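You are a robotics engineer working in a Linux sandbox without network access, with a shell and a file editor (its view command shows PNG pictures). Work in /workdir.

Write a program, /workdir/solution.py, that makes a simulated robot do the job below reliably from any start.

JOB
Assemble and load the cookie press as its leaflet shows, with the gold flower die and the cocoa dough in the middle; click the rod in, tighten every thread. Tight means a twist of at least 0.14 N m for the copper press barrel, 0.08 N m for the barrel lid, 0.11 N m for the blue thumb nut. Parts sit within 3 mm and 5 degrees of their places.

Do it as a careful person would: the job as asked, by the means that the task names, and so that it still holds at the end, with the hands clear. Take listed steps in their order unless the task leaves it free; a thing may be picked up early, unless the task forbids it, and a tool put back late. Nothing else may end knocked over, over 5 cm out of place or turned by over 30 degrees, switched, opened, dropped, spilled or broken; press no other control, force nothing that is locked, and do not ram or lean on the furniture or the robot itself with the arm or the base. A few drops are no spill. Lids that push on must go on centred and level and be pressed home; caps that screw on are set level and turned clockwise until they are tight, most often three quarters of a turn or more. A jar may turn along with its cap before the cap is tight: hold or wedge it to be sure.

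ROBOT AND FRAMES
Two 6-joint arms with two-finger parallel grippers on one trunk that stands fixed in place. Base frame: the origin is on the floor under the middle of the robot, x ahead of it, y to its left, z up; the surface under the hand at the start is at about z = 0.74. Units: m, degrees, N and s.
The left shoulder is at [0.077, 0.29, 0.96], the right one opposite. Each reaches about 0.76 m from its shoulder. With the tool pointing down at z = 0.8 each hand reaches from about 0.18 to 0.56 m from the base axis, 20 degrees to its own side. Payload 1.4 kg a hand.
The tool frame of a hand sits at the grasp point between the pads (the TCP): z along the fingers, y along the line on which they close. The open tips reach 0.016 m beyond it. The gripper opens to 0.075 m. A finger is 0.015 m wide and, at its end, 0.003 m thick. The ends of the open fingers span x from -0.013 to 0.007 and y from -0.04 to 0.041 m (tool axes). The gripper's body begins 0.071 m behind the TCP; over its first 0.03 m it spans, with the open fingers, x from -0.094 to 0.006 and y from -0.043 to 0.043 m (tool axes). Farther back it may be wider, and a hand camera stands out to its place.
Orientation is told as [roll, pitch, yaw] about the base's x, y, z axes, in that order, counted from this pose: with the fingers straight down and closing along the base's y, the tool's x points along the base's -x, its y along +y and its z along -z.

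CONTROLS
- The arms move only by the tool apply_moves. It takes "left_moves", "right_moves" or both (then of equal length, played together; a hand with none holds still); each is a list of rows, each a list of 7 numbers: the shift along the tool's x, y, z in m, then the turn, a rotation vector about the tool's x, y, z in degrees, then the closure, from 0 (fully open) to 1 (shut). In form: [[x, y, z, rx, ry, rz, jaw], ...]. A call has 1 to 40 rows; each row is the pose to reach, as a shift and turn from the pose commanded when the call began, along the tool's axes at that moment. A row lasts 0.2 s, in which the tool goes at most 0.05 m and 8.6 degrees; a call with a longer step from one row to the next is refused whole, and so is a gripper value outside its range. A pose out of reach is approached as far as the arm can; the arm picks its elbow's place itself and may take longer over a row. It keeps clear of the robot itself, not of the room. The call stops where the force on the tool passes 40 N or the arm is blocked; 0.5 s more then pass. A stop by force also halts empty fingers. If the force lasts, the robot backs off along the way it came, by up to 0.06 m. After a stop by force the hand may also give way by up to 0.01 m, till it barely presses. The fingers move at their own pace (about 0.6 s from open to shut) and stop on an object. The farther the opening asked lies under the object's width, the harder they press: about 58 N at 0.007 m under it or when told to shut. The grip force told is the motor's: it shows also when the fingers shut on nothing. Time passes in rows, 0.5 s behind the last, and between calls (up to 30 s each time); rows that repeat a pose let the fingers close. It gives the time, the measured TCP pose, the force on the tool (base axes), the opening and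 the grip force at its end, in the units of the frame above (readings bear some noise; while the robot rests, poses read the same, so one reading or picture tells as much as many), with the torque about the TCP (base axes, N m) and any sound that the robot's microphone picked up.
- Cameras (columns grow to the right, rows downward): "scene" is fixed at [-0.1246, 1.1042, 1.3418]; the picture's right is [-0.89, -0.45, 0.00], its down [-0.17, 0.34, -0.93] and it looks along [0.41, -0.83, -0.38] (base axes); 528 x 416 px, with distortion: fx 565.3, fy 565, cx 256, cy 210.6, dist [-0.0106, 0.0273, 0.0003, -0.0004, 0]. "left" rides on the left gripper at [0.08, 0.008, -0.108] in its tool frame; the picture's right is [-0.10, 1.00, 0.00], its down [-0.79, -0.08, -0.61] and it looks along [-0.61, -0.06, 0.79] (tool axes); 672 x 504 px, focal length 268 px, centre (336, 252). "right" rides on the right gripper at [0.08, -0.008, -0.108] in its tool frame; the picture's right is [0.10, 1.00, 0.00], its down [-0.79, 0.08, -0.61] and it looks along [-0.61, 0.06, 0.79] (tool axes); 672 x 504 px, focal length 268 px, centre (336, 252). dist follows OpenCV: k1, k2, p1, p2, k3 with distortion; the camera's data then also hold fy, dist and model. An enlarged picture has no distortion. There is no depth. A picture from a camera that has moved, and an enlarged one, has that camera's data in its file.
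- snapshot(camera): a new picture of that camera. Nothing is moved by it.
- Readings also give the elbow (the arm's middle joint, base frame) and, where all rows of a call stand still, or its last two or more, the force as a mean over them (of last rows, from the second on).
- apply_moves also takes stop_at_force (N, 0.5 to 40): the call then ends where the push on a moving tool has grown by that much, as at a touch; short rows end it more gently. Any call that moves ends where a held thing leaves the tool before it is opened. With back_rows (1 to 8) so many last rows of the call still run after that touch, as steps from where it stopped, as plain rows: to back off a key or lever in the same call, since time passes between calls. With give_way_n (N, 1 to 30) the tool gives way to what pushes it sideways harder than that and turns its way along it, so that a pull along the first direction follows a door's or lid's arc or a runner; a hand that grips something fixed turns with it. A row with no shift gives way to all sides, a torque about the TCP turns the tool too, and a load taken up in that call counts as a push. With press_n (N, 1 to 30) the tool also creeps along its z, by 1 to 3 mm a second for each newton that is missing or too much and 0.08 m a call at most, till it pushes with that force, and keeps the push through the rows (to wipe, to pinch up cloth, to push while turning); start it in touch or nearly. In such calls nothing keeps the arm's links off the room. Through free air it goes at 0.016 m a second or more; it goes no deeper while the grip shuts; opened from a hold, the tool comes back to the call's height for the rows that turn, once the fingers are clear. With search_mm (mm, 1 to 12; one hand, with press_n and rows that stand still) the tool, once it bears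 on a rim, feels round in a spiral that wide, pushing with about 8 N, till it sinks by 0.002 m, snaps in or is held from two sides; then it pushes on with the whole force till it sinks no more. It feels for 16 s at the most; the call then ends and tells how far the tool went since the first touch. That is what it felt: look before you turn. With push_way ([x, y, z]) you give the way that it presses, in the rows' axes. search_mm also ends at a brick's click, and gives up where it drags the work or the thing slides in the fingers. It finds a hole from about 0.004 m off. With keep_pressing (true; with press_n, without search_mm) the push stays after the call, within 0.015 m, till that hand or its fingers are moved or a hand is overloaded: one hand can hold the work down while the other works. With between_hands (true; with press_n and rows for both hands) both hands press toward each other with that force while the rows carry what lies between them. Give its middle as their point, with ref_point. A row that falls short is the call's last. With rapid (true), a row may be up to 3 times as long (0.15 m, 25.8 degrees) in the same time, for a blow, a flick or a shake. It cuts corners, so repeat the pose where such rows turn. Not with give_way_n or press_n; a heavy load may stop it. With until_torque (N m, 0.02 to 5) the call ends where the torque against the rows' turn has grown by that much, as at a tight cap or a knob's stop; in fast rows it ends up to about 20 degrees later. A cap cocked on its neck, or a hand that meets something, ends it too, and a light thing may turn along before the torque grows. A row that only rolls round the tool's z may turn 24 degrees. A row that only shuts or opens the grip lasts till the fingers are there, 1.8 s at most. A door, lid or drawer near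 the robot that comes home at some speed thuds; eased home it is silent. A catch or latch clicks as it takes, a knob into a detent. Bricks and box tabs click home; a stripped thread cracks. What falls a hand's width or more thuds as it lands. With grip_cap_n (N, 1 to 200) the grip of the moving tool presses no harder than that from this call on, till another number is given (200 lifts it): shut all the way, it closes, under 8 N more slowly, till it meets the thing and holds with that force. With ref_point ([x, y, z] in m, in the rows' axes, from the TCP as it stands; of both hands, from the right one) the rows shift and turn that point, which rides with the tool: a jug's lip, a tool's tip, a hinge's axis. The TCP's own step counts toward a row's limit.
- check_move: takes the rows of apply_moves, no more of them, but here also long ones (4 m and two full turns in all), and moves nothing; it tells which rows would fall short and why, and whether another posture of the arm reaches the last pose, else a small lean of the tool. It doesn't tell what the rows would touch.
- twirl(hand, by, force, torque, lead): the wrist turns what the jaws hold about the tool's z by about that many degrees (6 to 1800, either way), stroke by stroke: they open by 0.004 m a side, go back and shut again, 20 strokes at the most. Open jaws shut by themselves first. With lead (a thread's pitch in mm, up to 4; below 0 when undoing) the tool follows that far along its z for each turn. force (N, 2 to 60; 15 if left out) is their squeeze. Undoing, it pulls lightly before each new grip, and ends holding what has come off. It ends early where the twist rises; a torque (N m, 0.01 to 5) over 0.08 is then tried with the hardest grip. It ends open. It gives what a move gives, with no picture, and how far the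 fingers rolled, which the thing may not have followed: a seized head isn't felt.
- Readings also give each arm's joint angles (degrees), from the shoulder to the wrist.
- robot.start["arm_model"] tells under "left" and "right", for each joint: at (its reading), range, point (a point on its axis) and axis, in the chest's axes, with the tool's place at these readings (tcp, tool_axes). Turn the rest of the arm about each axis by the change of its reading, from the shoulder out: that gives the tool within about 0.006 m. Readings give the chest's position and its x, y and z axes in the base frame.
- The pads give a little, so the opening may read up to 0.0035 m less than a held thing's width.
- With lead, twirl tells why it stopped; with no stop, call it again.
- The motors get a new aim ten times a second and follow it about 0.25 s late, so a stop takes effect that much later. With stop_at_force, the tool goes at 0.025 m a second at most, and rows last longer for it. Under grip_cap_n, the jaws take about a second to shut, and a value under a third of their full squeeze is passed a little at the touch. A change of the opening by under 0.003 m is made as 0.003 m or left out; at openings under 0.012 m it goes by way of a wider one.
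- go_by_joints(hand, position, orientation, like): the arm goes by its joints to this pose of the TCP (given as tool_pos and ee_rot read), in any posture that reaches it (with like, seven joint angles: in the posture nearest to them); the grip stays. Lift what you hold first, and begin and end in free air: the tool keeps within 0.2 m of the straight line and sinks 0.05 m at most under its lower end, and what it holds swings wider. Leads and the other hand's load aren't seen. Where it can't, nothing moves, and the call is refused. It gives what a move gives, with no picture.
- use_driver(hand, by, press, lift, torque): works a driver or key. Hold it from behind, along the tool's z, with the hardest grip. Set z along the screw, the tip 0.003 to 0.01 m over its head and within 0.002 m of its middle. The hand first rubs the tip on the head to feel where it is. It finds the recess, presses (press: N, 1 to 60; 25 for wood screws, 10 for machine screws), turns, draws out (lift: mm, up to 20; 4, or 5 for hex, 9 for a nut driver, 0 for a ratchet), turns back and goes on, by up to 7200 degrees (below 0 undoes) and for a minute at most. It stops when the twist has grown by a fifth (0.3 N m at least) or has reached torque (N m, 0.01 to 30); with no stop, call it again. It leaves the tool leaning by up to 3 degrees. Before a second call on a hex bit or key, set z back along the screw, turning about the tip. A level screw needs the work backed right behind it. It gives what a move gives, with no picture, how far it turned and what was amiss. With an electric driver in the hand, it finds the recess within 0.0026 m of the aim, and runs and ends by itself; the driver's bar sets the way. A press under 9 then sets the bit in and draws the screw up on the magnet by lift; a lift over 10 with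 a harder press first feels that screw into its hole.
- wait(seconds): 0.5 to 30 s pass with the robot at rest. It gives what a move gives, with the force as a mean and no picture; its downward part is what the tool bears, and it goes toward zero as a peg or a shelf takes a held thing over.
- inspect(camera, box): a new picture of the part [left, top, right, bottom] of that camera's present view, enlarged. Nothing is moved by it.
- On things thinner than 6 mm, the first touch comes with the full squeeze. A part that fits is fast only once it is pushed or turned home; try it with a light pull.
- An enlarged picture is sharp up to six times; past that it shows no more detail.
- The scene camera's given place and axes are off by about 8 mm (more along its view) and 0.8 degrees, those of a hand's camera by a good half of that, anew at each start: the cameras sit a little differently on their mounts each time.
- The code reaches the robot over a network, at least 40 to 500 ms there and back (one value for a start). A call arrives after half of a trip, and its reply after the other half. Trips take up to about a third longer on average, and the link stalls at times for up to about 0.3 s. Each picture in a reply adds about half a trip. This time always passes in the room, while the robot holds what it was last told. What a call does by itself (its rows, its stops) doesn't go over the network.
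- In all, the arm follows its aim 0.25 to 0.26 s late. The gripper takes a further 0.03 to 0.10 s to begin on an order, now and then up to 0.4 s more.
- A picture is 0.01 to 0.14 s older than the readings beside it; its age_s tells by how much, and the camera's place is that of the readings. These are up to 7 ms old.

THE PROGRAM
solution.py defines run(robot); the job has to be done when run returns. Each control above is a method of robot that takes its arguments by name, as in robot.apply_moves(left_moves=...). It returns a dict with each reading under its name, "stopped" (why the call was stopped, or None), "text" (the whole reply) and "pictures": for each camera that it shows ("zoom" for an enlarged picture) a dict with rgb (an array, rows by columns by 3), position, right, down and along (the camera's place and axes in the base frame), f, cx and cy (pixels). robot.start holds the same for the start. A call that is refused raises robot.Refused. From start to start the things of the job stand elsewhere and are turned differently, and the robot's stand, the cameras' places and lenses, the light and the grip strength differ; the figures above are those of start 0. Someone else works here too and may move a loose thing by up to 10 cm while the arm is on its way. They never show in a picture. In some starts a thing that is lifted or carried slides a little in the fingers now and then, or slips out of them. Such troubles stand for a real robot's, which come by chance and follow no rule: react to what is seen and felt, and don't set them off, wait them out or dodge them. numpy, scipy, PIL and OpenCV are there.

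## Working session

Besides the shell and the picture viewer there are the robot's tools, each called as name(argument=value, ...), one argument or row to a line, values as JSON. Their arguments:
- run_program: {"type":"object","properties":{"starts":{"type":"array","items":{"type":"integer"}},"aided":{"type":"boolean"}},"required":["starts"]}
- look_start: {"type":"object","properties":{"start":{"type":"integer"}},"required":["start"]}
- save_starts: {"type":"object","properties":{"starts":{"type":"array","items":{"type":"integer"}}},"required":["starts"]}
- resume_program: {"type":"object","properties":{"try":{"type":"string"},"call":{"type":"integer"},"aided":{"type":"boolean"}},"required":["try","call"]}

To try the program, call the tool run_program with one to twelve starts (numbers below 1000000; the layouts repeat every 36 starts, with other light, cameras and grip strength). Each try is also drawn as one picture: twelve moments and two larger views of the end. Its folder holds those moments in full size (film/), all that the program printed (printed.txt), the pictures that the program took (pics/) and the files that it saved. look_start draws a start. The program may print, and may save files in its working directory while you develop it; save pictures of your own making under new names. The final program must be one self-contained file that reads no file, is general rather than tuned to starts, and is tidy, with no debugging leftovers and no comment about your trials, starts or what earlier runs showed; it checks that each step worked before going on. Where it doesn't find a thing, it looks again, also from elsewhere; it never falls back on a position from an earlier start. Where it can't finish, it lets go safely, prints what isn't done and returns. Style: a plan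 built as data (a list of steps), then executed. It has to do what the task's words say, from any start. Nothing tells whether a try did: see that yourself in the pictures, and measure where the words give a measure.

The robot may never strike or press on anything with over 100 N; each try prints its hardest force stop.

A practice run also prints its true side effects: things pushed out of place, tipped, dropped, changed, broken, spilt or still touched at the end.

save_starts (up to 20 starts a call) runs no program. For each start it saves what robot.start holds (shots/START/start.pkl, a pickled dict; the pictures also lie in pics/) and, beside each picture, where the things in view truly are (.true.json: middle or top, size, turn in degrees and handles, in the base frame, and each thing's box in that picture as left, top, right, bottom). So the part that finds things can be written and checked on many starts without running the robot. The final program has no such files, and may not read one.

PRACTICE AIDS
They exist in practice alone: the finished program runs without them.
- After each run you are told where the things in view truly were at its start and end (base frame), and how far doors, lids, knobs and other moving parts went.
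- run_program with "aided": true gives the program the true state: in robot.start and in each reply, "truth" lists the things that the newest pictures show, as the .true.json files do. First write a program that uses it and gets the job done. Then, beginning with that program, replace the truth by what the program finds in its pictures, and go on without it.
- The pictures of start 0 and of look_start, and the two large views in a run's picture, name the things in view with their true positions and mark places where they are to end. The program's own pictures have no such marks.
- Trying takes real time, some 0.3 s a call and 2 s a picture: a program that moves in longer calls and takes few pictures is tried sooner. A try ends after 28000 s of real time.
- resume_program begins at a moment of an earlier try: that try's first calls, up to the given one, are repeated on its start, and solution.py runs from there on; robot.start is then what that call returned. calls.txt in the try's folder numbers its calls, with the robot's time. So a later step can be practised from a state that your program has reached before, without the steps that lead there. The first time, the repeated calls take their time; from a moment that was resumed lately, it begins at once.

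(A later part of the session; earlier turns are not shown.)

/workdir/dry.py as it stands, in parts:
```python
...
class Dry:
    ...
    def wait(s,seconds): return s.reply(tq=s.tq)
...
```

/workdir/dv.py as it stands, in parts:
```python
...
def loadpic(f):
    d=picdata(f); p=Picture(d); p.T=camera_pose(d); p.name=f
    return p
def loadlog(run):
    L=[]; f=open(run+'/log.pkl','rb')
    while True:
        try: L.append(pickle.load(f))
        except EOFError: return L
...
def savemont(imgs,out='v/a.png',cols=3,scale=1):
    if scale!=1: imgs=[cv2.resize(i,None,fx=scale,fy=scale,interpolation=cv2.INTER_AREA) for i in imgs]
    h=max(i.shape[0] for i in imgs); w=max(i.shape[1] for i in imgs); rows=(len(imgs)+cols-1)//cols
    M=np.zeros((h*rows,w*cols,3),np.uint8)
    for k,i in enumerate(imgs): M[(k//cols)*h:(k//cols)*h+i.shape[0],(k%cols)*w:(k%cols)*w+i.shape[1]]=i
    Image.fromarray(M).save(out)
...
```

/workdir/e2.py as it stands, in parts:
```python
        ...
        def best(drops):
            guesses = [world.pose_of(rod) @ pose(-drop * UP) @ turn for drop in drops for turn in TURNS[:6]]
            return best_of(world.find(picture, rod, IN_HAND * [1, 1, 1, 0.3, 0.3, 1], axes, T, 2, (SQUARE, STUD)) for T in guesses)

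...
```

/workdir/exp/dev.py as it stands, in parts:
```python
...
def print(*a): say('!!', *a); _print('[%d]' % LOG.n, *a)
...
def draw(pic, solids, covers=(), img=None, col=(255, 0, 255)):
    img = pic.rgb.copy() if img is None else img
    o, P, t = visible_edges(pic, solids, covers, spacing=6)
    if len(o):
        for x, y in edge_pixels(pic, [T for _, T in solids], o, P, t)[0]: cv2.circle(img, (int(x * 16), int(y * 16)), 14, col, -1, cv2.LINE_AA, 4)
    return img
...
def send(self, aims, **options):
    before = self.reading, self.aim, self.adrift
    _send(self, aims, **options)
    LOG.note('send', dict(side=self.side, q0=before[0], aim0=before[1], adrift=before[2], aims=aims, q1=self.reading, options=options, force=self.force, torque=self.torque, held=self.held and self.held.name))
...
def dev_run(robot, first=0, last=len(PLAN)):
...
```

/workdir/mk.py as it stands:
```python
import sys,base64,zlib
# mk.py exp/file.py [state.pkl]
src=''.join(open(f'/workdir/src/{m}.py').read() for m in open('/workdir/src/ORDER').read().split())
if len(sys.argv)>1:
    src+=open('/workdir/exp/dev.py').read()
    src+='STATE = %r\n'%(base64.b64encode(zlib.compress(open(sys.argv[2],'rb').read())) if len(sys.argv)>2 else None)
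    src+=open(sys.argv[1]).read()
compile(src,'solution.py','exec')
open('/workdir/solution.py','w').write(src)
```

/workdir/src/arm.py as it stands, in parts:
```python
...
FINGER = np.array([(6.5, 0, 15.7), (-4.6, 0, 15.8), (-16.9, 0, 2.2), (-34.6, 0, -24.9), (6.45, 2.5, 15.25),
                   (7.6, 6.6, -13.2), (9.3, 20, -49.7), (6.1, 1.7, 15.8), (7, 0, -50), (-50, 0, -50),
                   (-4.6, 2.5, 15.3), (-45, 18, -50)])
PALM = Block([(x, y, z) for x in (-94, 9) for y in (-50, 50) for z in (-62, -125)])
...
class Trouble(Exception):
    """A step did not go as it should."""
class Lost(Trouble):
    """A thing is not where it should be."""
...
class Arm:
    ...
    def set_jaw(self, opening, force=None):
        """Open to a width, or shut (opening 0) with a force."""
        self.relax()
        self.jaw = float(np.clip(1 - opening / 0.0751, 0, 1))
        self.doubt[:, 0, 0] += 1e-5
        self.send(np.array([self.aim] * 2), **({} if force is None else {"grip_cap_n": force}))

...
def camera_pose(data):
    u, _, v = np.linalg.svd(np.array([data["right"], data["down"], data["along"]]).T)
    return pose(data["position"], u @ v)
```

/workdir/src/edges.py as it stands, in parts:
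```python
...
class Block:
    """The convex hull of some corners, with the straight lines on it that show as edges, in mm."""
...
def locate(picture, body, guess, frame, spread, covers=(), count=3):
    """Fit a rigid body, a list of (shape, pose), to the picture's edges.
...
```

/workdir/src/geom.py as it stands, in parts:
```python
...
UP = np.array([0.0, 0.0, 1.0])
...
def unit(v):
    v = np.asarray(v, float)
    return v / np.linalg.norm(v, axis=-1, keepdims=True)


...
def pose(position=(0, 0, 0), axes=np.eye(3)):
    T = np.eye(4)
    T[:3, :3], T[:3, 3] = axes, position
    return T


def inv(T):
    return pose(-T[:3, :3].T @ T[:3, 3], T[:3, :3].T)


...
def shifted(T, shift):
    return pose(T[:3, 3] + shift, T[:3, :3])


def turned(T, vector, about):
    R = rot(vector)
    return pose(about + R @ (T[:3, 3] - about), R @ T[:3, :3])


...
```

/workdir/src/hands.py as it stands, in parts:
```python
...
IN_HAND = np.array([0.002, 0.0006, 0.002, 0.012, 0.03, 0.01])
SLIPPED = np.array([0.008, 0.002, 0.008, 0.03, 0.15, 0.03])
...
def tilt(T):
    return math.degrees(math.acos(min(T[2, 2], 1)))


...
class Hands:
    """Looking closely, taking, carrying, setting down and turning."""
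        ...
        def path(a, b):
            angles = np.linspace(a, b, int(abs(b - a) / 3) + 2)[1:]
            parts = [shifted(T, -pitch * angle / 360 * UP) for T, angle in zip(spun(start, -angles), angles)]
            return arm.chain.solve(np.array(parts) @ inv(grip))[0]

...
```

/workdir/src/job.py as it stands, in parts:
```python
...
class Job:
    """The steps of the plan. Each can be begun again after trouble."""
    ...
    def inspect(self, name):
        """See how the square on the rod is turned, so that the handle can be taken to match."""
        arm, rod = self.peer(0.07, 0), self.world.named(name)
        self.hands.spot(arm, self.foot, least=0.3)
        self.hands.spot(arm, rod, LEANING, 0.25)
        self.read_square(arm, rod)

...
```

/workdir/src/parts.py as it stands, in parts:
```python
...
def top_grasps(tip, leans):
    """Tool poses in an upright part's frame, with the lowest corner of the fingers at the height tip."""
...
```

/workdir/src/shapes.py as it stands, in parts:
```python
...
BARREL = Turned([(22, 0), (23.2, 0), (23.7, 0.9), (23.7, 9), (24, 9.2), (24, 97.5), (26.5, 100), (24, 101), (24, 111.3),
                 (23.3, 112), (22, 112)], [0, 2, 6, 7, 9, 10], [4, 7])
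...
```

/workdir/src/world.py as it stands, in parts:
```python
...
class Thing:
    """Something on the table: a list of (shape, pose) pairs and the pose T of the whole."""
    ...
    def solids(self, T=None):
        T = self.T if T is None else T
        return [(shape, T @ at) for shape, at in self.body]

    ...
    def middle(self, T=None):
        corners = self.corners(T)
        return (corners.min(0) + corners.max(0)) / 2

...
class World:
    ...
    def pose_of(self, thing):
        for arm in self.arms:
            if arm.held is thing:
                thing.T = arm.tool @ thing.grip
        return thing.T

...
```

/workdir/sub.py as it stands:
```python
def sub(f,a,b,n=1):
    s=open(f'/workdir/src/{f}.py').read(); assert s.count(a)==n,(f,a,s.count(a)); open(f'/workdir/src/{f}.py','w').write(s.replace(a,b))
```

View /workdir/runs/135_start223/film.png

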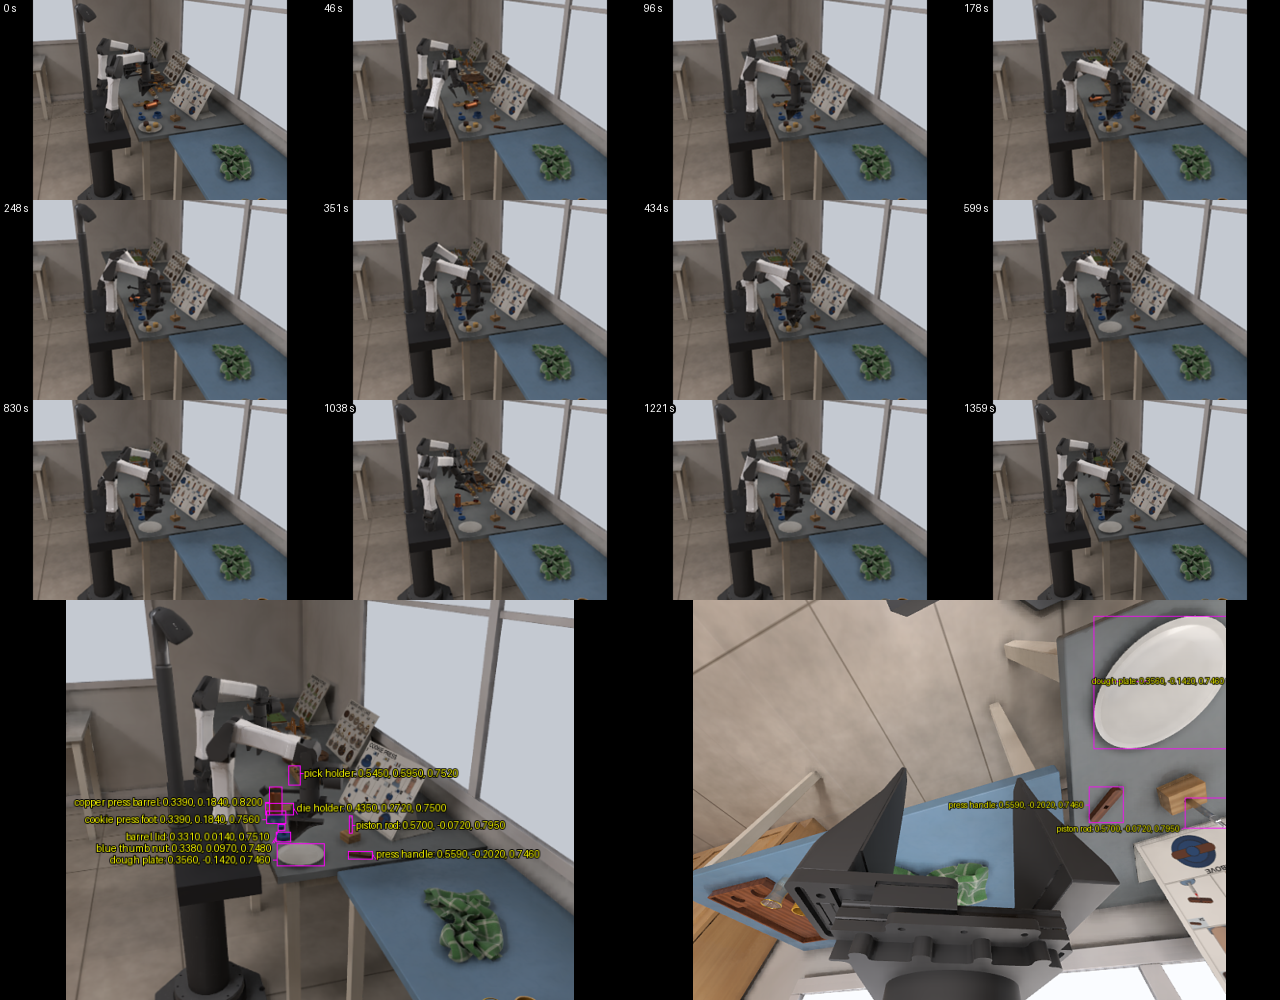

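```bash
cd /workdir && sed -n '395,520p' runs/135_start223/calls.txt | awk '{printf "%s:%s:%s ", $1,$2,substr($4,1,4)}'
```

```text
395:642.3:appl 396:642.6:snap 397:645.7:appl 398:645.9:snap 399:650.5:appl 400:650.7:snap 401:659.4:appl 402:659.7:snap 403:667.6:appl 404:667.9:snap 405:671.6:appl 406:671.9:snap 407:682.5:appl 408:687.3:appl 409:687.6:snap 410:696.0:appl 411:696.2:snap 412:699.5:appl 413:699.8:snap 414:706.7:appl 415:707.0:snap 416:715.6:appl 417:715.9:snap 418:724.8:appl 419:725.9:appl 420:726.2:snap 421:731.5:appl 422:731.8:snap 423:737.9:appl 424:738.1:snap 425:741.9:appl 426:742.1:snap 427:744.7:appl 428:745.0:snap 429:753.5:appl 430:753.8:snap 431:758.8:appl 432:759.1:snap 433:768.5:appl 434:771.3:appl 435:771.6:snap 436:774.7:appl 437:775.0:snap 438:778.3:appl 439:778.6:snap 440:787.5:appl 441:789.5:appl 442:789.9:snap 443:797.6:appl 444:797.9:snap 445:800.8:appl 446:801.1:snap 447:806.9:appl 448:807.1:snap 449:810.0:appl 450:810.4:snap 451:817.7:appl 452:818.0:snap 453:824.9:appl 454:825.1:snap 455:829.8:appl 456:830.1:snap 457:834.5:appl 458:834.7:snap 459:843.2:appl 460:843.4:snap 461:846.5:appl 462:846.8:snap 463:850.1:appl 464:850.4:snap 465:859.3:appl 466:861.3:appl 467:861.6:snap 468:869.4:appl 469:869.7:snap 470:872.8:appl 471:873.0:snap 472:878.8:appl 473:879.0:snap 474:882.0:appl 475:882.3:snap 476:889.6:appl 477:889.9:snap 478:896.8:appl 479:897.1:snap 480:901.8:appl 481:902.1:snap 482:906.4:appl 483:906.7:snap 484:915.2:appl 485:915.4:snap 486:918.5:appl 487:918.8:snap 488:922.1:appl 489:922.4:snap 490:931.3:appl 491:933.3:appl 492:933.5:snap 493:941.4:appl 494:941.7:snap 495:944.6:appl 496:945.0:snap 497:950.6:appl 498:951.0:snap 499:953.9:appl 500:954.1:snap 501:961.4:appl 502:961.8:snap 503:968.7:appl 504:969.0:snap 505:973.6:appl 506:973.9:snap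 507:978.2:appl 508:978.5:snap 509:985.9:appl 510:991.6:appl 511:991.9:snap 512:998.2:appl 513:998.5:snap 514:1004.8:appl 515:1005.0:snap 516:1013.5:appl 517:1013.8:snap 518:1019.6:appl 519:1019.9:snap 520:1025.0:appl 
```

```bash
cd /workdir && sed -n '325,396p' runs/135_start223/calls.txt | awk '{printf "%s:%s:%s ", $1,$2,substr($4,1,4)}'; cat > exp/look223.py <<'E'
def run(robot):
    for cam in ("left", "scene"):
        r = robot.snapshot(camera=cam)
        for t in r.get("truth", []):
            if "dough round" in t["name"]: _print(cam, t)
E
```

```text
325:525.4:appl 326:526.4:appl 327:526.7:insp 328:528.3:appl 329:529.5:appl 330:532.4:appl 331:532.7:insp 332:533.2:insp 333:537.8:appl 334:538.0:insp 335:540.2:appl 336:541.1:appl 337:542.1:appl 338:543.1:appl 339:543.4:insp 340:544.5:appl 341:545.5:appl 342:546.5:appl 343:547.5:appl 344:548.9:appl 345:550.1:appl 346:551.4:appl 347:552.7:wait 348:554.6:appl 349:554.9:insp 350:560.9:appl 351:561.1:insp 352:561.6:insp 353:564.2:appl 354:565.6:appl 355:565.9:insp 356:567.1:appl 357:568.0:appl 358:569.0:appl 359:570.0:appl 360:570.3:insp 361:571.9:appl 362:573.2:appl 363:574.5:appl 364:575.7:appl 365:576.9:appl 366:578.1:appl 367:579.1:appl 368:579.5:insp 369:581.8:appl 370:585.8:appl 371:587.8:appl 372:589.2:appl 373:590.6:appl 374:591.8:appl 375:593.2:appl 376:594.5:appl 377:595.5:appl 378:596.9:appl 379:598.7:appl 380:599.0:insp 381:599.4:insp 382:602.2:appl 383:606.6:appl 384:606.9:snap 385:614.2:appl 386:614.5:snap 387:620.2:appl 388:620.5:snap 389:627.4:appl 390:627.7:snap 391:633.1:appl 392:633.4:snap 393:638.1:appl 394:638.4:snap 395:642.3:appl 396:642.6:snap 
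```

```bash
cd /workdir && cat > solution.py <<'E'
def run(robot):
    r = robot.snapshot(camera="left")
    print({k: r[k] for k in r if k.startswith("left_")})
    for t in r.get("truth", []):
        if "dough round" in t["name"] or "press barrel" in t["name"]: print(t)
    robot.inspect(camera="left", box=[236, 160, 436, 310])
    r = robot.wait(seconds=0.5)
    print({k: r[k] for k in r if k.startswith("left_")})
E
```

```text
(no output)
```

resume_program(
  try="135_start223",
  call=368,
  aided=true,
)

```text
start 223: the program ran to its end; ended at 582 s after 3 calls; force stops 0; side effects: cp barrel is still touched; picture: runs/136_start223/film.png
truly, at the start (base frame, m): cookie press foot middle [0.458, 0.019, 0.756], turned -114.0 degrees; flower die middle [0.435, 0.272, 0.763], turned -90.0 degrees; honey dough round middle [0.397, -0.141, 0.759], turned -89.0 degrees; cocoa dough round middle [0.335, -0.107, 0.759], turned -89.0 degrees; honey dough round middle [0.336, -0.178, 0.759], turned -89.0 degrees; press piston middle [0.548, 0.385, 0.753], turned 41.0 degrees; press handle middle [0.559, -0.202, 0.746], turned -33.0 degrees; copper press barrel middle [0.446, 0.186, 0.765], turned 21.0 degrees; piston rod middle [0.57, -0.072, 0.795], turned -72.0 degrees; barrel lid middle [0.331, 0.014, 0.751], turned 71.0 degrees; blue thumb nut middle [0.338, 0.097, 0.748], turned -56.0 degrees; star die middle [0.355, 0.272, 0.763], turned -90.0 degrees; dough plate middle [0.356, -0.142, 0.746], turned -89.0 degrees; die holder middle [0.435, 0.272, 0.75], turned -90.0 degrees; sugar bee middle [0.545, 0.46, 0.764], turned 0.0 degrees; sugar flower middle [0.545, 0.505, 0.762], turned 0.0 degrees
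truly, at the end (base frame, m): cookie press foot middle [0.339, 0.184, 0.756], turned -130.0 degrees; honey dough round middle [0.337, 0.184, 0.834], turned -53.0 degrees; press piston middle [0.548, 0.385, 0.753], turned 41.0 degrees; press handle middle [0.559, -0.202, 0.746], turned -33.0 degrees; copper press barrel middle [0.339, 0.184, 0.82], turned 77.0 degrees; piston rod middle [0.57, -0.072, 0.795], turned -72.0 degrees; barrel lid middle [0.331, 0.014, 0.751], turned 71.0 degrees; blue thumb nut middle [0.338, 0.097, 0.748], turned -56.0 degrees; star die middle [0.355, 0.272, 0.763], turned -90.0 degrees; die holder middle [0.435, 0.272, 0.75], turned -90.0 degrees; ribbon die middle [0.515, 0.272, 0.763], turned -90.0 degrees; dough plate middle [0.356, -0.142, 0.746], turned -89.0 degrees; sugar bee middle [0.545, 0.46, 0.764], turned 0.0 degrees; rod holder middle [0.57, -0.072, 0.756], turned -72.0 degrees; cookie press leaflet middle [0.772, 0.093, 0.873], turned -80.0 degrees
{}
{'name': 'honey dough round', 'centre': [0.339, 0.185, 0.775], 'size': [0.039, 0.039, 0.03], 'yaw': -54.0, 'tilt': 0, 'foot_top_z': [0.76, 0.789]}
{'name': 'cocoa dough round', 'centre': [0.339, 0.184, 0.804], 'size': [0.039, 0.039, 0.03], 'yaw': -44.0, 'tilt': 0, 'foot_top_z': [0.789, 0.819]}
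{'name': 'honey dough round', 'centre': [0.337, 0.184, 0.834], 'size': [0.039, 0.039, 0.03], 'yaw': -53.0, 'tilt': 0, 'foot_top_z': [0.819, 0.848]}
{'name': 'copper press barrel', 'centre': [0.339, 0.184, 0.82], 'size': [0.053, 0.053, 0.112], 'yaw': 77.0, 'tilt': 0, 'foot_top_z': [0.764, 0.876]}
{'left_tool_pos': [0.3344, 0.1832, 0.8944], 'left_ee_rot': [0.0, -19.1, -15.2], 'left_ft_force': [-0.5, 0.4, 0.3], 'left_mean force': [0.01, 0.16, 0.3], 'left_torque': [-0.02, 0.02, 0.02], 'left_width': 0.0386, 'left_grasp_force': 0.0, 'left_joint angles': [23.4, 1.1, 0.0, 123.1, 36.8, 92.6, 7.7], 'left_elbow': [0.0832, 0.2901, 1.224]}
```

```bash
cd /workdir && cp final_135.py solution.py; ls -d runs/136*; ls runs/136*/pics | tail -8
```

```text
runs/136_start223
408_zoom.json
408_zoom.png
409_left.json
409_left.png
410_zoom.json
410_zoom.png
```

```bash
cd /workdir && cat > t157.py <<'E'
from dv import *
R='runs/136_start223/pics/'
p=loadpic(R+'408_zoom.png')
along, right = unit([-0.6095, -0.06, 0.7905]), unit([-0.098, 0.9952, 0])
mount=camera_pose({"position": [0.0798, 0.008, -0.1077], "right": right,"down": np.cross(along, right), "along": along})
tool=p.T@inv(mount)
hand=[(Block(FINGER*[1,s,1]),inv(p.T)@tool@pose([0,s*.0386/2,0])) for s in(-1,1)]+[(PALM,inv(p.T)@tool)]
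g=top_grasps(.016,[20])[0]; rng=np.random.default_rng(0); imgs=[p.rgb]
for k in range(8):
    T=shifted(tool@inv(g),rng.normal(0,.0012,3)); th=Thing('honey',T)
    covers=hand+[(BARREL,inv(p.T)@pose(T[:3,3]-.1*UP))]
    out=[]
    for sp,c in((IN_HAND,3),(SLIPPED,8)):
        f=locate(p,th.body,inv(p.T)@T,inv(p.T)@pose(th.middle(),tool[:3,:3]),sp,covers,c)
        out.append(f and 'sup %.2f seen %d off %.1f tilt %.0f'%(f.support,f.seen*1000,1000*np.linalg.norm(th.middle(p.T@f.T)-th.middle()),tilt(p.T@f.T)))
    print(out)
    if k<1: imgs.append(draw(p,th.solids(f.T),covers))
savemont(imgs,cols=2,scale=.8)
E
python3 t157.py; python3 - <<'E'
from dv import *
import collections
rows=[]
for run in sorted(glob.glob('runs/1[0-3][0-9]_*')+glob.glob('runs/09[0-9]_*')):
    if not os.path.exists(run+'/log.pkl'): continue
    try: L=loadlog(run)
    except Exception: continue
    last={}; best={}
    for n,kind,tag,d in L:
        if kind=='note':
            if tag=='find' and d['name'] in('honey','cocoa') and abs(d['spread'][1]-.0006)<1e-9 or tag=='find' and d['name'] in('honey','cocoa') and abs(d['spread'][4]-.15)<1e-9 and abs(d['spread'][0]-.008)<1e-9:
                s=d['support'] or 0; k=d['n']
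                if k not in best or s>best[k][0]: best[k]=(s,last.get(d['side']),tilt(d['T']) if d['T'] is not None else -1,(d['guess'][2,3]-.74)*1000,run,k)
        elif isinstance(d,dict):
            for s in('left','right'):
                if s+'_grasp_force' in d: last[s]=d[s+'_grasp_force']
    rows+=[r for r in best.values() if r[1] is not None]
s=np.array([r[0] for r in rows]); f=np.array([r[1] for r in rows])
print(len(rows),'support',np.percentile(s,[0,.5,1,2,5,50]),'force',np.percentile(f[s>.6],[0,.5,1,2,5,25,50,95]))
for r in sorted(rows)[:22]: print('%.2f force %.1f tilt %.0f z %.0f %s %d'%r)
E
```

```text
['sup 0.09 seen 91 off 2.9 tilt 1', 'sup 0.63 seen 86 off 13.5 tilt 9']
['sup 0.11 seen 92 off 2.4 tilt 1', 'sup 0.60 seen 99 off 13.2 tilt 9']
['sup 0.15 seen 90 off 2.0 tilt 1', 'sup 0.58 seen 106 off 11.3 tilt 9']
['sup 0.14 seen 97 off 1.3 tilt 1', 'sup 0.51 seen 103 off 11.9 tilt 3']
['sup 0.16 seen 103 off 0.5 tilt 1', 'sup 0.57 seen 109 off 10.3 tilt 8']
['sup 0.13 seen 96 off 1.2 tilt 1', 'sup 0.55 seen 114 off 11.8 tilt 8']
['sup 0.15 seen 90 off 2.4 tilt 1', 'sup 0.58 seen 103 off 11.6 tilt 8']
['sup 0.12 seen 100 off 0.8 tilt 1', 'sup 0.54 seen 122 off 13.1 tilt 9']
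1491 support [0.44 0.7  0.72 0.77 0.79 0.86] force [0.   0.3  0.49 0.6  0.8  1.4  2.3  3.8 ]
0.44 force 0.0 tilt 20 z 32 runs/114_start116 319
0.53 force 0.0 tilt 84 z 32 runs/127_start161 381
0.57 force 3.2 tilt 4 z 126 runs/119_start158 282
0.61 force 0.2 tilt 6 z 125 runs/093_start89 269
0.62 force 2.6 tilt 2 z 142 runs/119_start158 267
0.69 force 2.7 tilt 0 z 145 runs/119_start158 265
0.69 force 1.6 tilt 4 z 134 runs/127_start161 285
0.70 force 3.7 tilt 2 z 127 runs/127_start59 263
0.70 force 1.7 tilt 2 z 127 runs/115_start139 251
0.71 force 2.9 tilt 0 z 125 runs/123_start161 340
0.71 force 3.6 tilt 0 z 145 runs/119_start158 349
0.71 force 1.9 tilt 1 z 127 runs/111_start117 345
0.71 force 2.8 tilt 0 z 126 runs/119_start145 272
0.72 force 2.9 tilt 1 z 128 runs/106_start99 274
0.72 force 3.1 tilt 0 z 128 runs/123_start167 288
0.72 force 1.3 tilt 11 z 124 runs/091_start75 332
0.73 force 0.9 tilt 2 z 125 runs/093_start90 460
0.73 force 1.5 tilt 0 z 150 runs/134_start219 341
0.73 force 1.0 tilt 11 z 124 runs/092_start75 332
0.74 force 1.3 tilt 2 z 126 runs/115_start137 264
0.75 force 2.5 tilt 0 z 126 runs/115_start140 300
0.75 force 3.4 tilt 2 z 127 runs/093_start82 318
```

View /workdir/v/a.png

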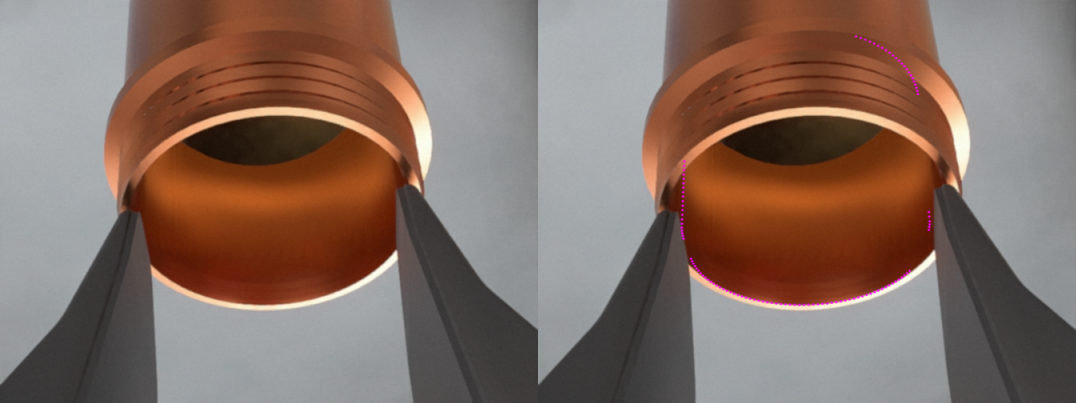

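```bash
cd /workdir && python3 - <<'E'
from sub import sub
sub('job','''                raise Trouble("the dough has caught on the barrel's rim")''','''                raise Lost(arm.held, "upright in the fingers")''')
sub('job','''        The foot's mouth is shallow, so there it has to look centred too. Dough that meets the rim swings unfelt."""''',
'''        The foot's mouth is shallow, so there it has to look centred too.
        At the barrel's rim, dough may swing round or drop out of the fingers unfelt."""''')
E
grep "== state" runs/134_start219/trace.txt | sed -n 5,9p
cat > exp/r223.py <<'E'
def run(robot):
    _feel, _entered = Hands.feel, Job.entered
    def entered(self, arm):
        jaw = arm.jaw
        arm.set_jaw(0.05)
        arm.jaw = jaw
        arm.send(np.array([arm.aim] * 2))
        def feel(hands, arm, margin=0.008):
            Hands.feel = _feel
            arm.held.grip = inv(arm.tool) @ turned(shifted(hands.world.pose_of(arm.held), 0.01 * UP), 0.2 * arm.tool[:3, 1], arm.held.middle())
        Hands.feel, Job.entered = feel, _entered
        return _entered(self, arm)
    Job.entered = entered
    Hands.strayed = set()
    dev_run(robot, first=7, last=8)
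E
python3 mk.py exp/r223.py runs/134_start219/state_07.pkl; awk 'length>120' src/*.py
```

```text
[243] == state 05 t 460 real 418 s
[279] == state 06 t 519 real 461 s
[319] == state 07 t 580 real 509 s
[377] == state 08 t 674 real 581 s
[414] == state 09 t 730 real 629 s
```

resume_program(
  try="134_start219",
  call=319,
)

```text
start 219: the program ran to its end; ended at 700 s after 65 calls; force stops 0; side effects: none; picture: runs/137_start219/film.png
truly, at the start (base frame, m): cookie press foot middle [0.469, 0.137, 0.756], turned 152.0 degrees; flower die middle [0.485, 0.322, 0.763], turned -90.0 degrees; honey dough round middle [0.497, -0.088, 0.759], turned -91.0 degrees; cocoa dough round middle [0.436, -0.051, 0.759], turned -91.0 degrees; honey dough round middle [0.435, -0.122, 0.759], turned -91.0 degrees; press piston middle [0.423, 0.422, 0.753], turned -57.0 degrees; press handle middle [0.675, 0.021, 0.746], turned 65.0 degrees; copper press barrel middle [0.598, 0.19, 0.765], turned -47.0 degrees; piston rod middle [0.588, -0.04, 0.795], turned -88.0 degrees; barrel lid middle [0.37, 0.24, 0.751], turned 87.0 degrees; blue thumb nut middle [0.482, 0.036, 0.748], turned 32.0 degrees; dough plate middle [0.456, -0.087, 0.746], turned -91.0 degrees; star die middle [0.405, 0.322, 0.763], turned -90.0 degrees; die holder middle [0.485, 0.322, 0.75], turned -90.0 degrees; rod holder middle [0.588, -0.04, 0.756], turned -88.0 degrees; sugar bee middle [0.595, 0.51, 0.764], turned 0.0 degrees
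truly, at the end (base frame, m): cookie press foot middle [0.361, 0.146, 0.756], turned 136.0 degrees; flower die middle [0.36, 0.146, 0.76], turned -120.0 degrees; honey dough round middle [0.36, 0.146, 0.834], turned -78.0 degrees; cocoa dough round middle [0.362, 0.146, 0.804], turned -77.0 degrees; honey dough round middle [0.361, 0.145, 0.775], turned -78.0 degrees; press piston middle [0.423, 0.422, 0.753], turned -57.0 degrees; press handle middle [0.675, 0.021, 0.746], turned 65.0 degrees; copper press barrel middle [0.361, 0.146, 0.82], turned 69.0 degrees; piston rod middle [0.588, -0.04, 0.795], turned -88.0 degrees; barrel lid middle [0.37, 0.24, 0.751], turned 87.0 degrees; blue thumb nut middle [0.482, 0.036, 0.748], turned 32.0 degrees; star die middle [0.405, 0.322, 0.763], turned -90.0 degrees; die holder middle [0.485, 0.322, 0.75], turned -90.0 degrees; ribbon die middle [0.565, 0.322, 0.763], turned -90.0 degrees; dough plate middle [0.456, -0.087, 0.746], turned -91.0 degrees; rod holder middle [0.588, -0.04, 0.756], turned -88.0 degrees
[367] insert honey: the honey is not upright in the fingers
[384] done t 698 real 100
```

```bash
cd /workdir && python3 mk.py && diff final_135.py solution.py; grep -v "  send" runs/137_start219/trace.txt | awk '!/find/ || c[$1]++<1' | cut -c1-140 | tail -14
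```

```text
2365c2365,2366
<         The foot's mouth is shallow, so there it has to look centred too. Dough that meets the rim swings unfelt."""
---
>         The foot's mouth is shallow, so there it has to look centred too.
>         At the barrel's rim, dough may swing round or drop out of the fingers unfelt."""
2372c2373
<                 raise Trouble("the dough has caught on the barrel's rim")
---
>                 raise Lost(arm.held, "upright in the fingers")
[347]   find honey sup 0.89 seen 144 shift [-0.01 -0.03  0.03] turn [-0.03  0.05  0.  ]
[347]   sight honey shift [ 0.23 -0.08  0.11] at [ -0.76  -0.09 140.72]
[354]   find honey sup 0.91 seen 143 shift [ 0.03  0.05 -0.05] turn [ 0.08 -0.08  0.  ]
[354]   sight honey shift [-0.27 -0.05 -0.31] at [ -0.51  -1.08 142.12]
[365]   lower from 144.7 to 127.7 reached 128.7 off [-0.35 -1.18] tilt 1.0 F [ 2.3  3.9 -0.1]
[367] !! insert honey: the honey is not upright in the fingers
[376]   lower from 6.0 to -9.0 reached -4.8 off [-0.49  1.94] tilt 0.4 F [ 1.  -0.8 -0.7]
[379]   find honey sup 0.10 seen 158 shift [ 6.4  -7.88 -0.35] turn [ 0.01  0.02 -0.  ]
[380]   find honey sup 0.24 seen 146 shift [29.58  8.3   1.76] turn [-0.04 -0.02 -0.  ]
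[383]   find foot sup 0.92 seen 322 shift [-2.17 -1.35 -2.21] turn [-0.26  0.26  0.  ]
[384]   find honey sup 0.99 seen 108 shift [-1.07 -0.4   1.39] turn [-0.01  0.23 -0.  ]
[384]   in_place honey True [-0.78 -0.91 80.2 ] tilt 0.3
[384] == state 08 t 698 real 100 s
[384] !! done t 698 real 100
```

```bash
cd /workdir && cp solution.py final_138.py && rm -rf src_138 && cp -r src src_138 && grep -c dev_run solution.py
```

```text
0
```

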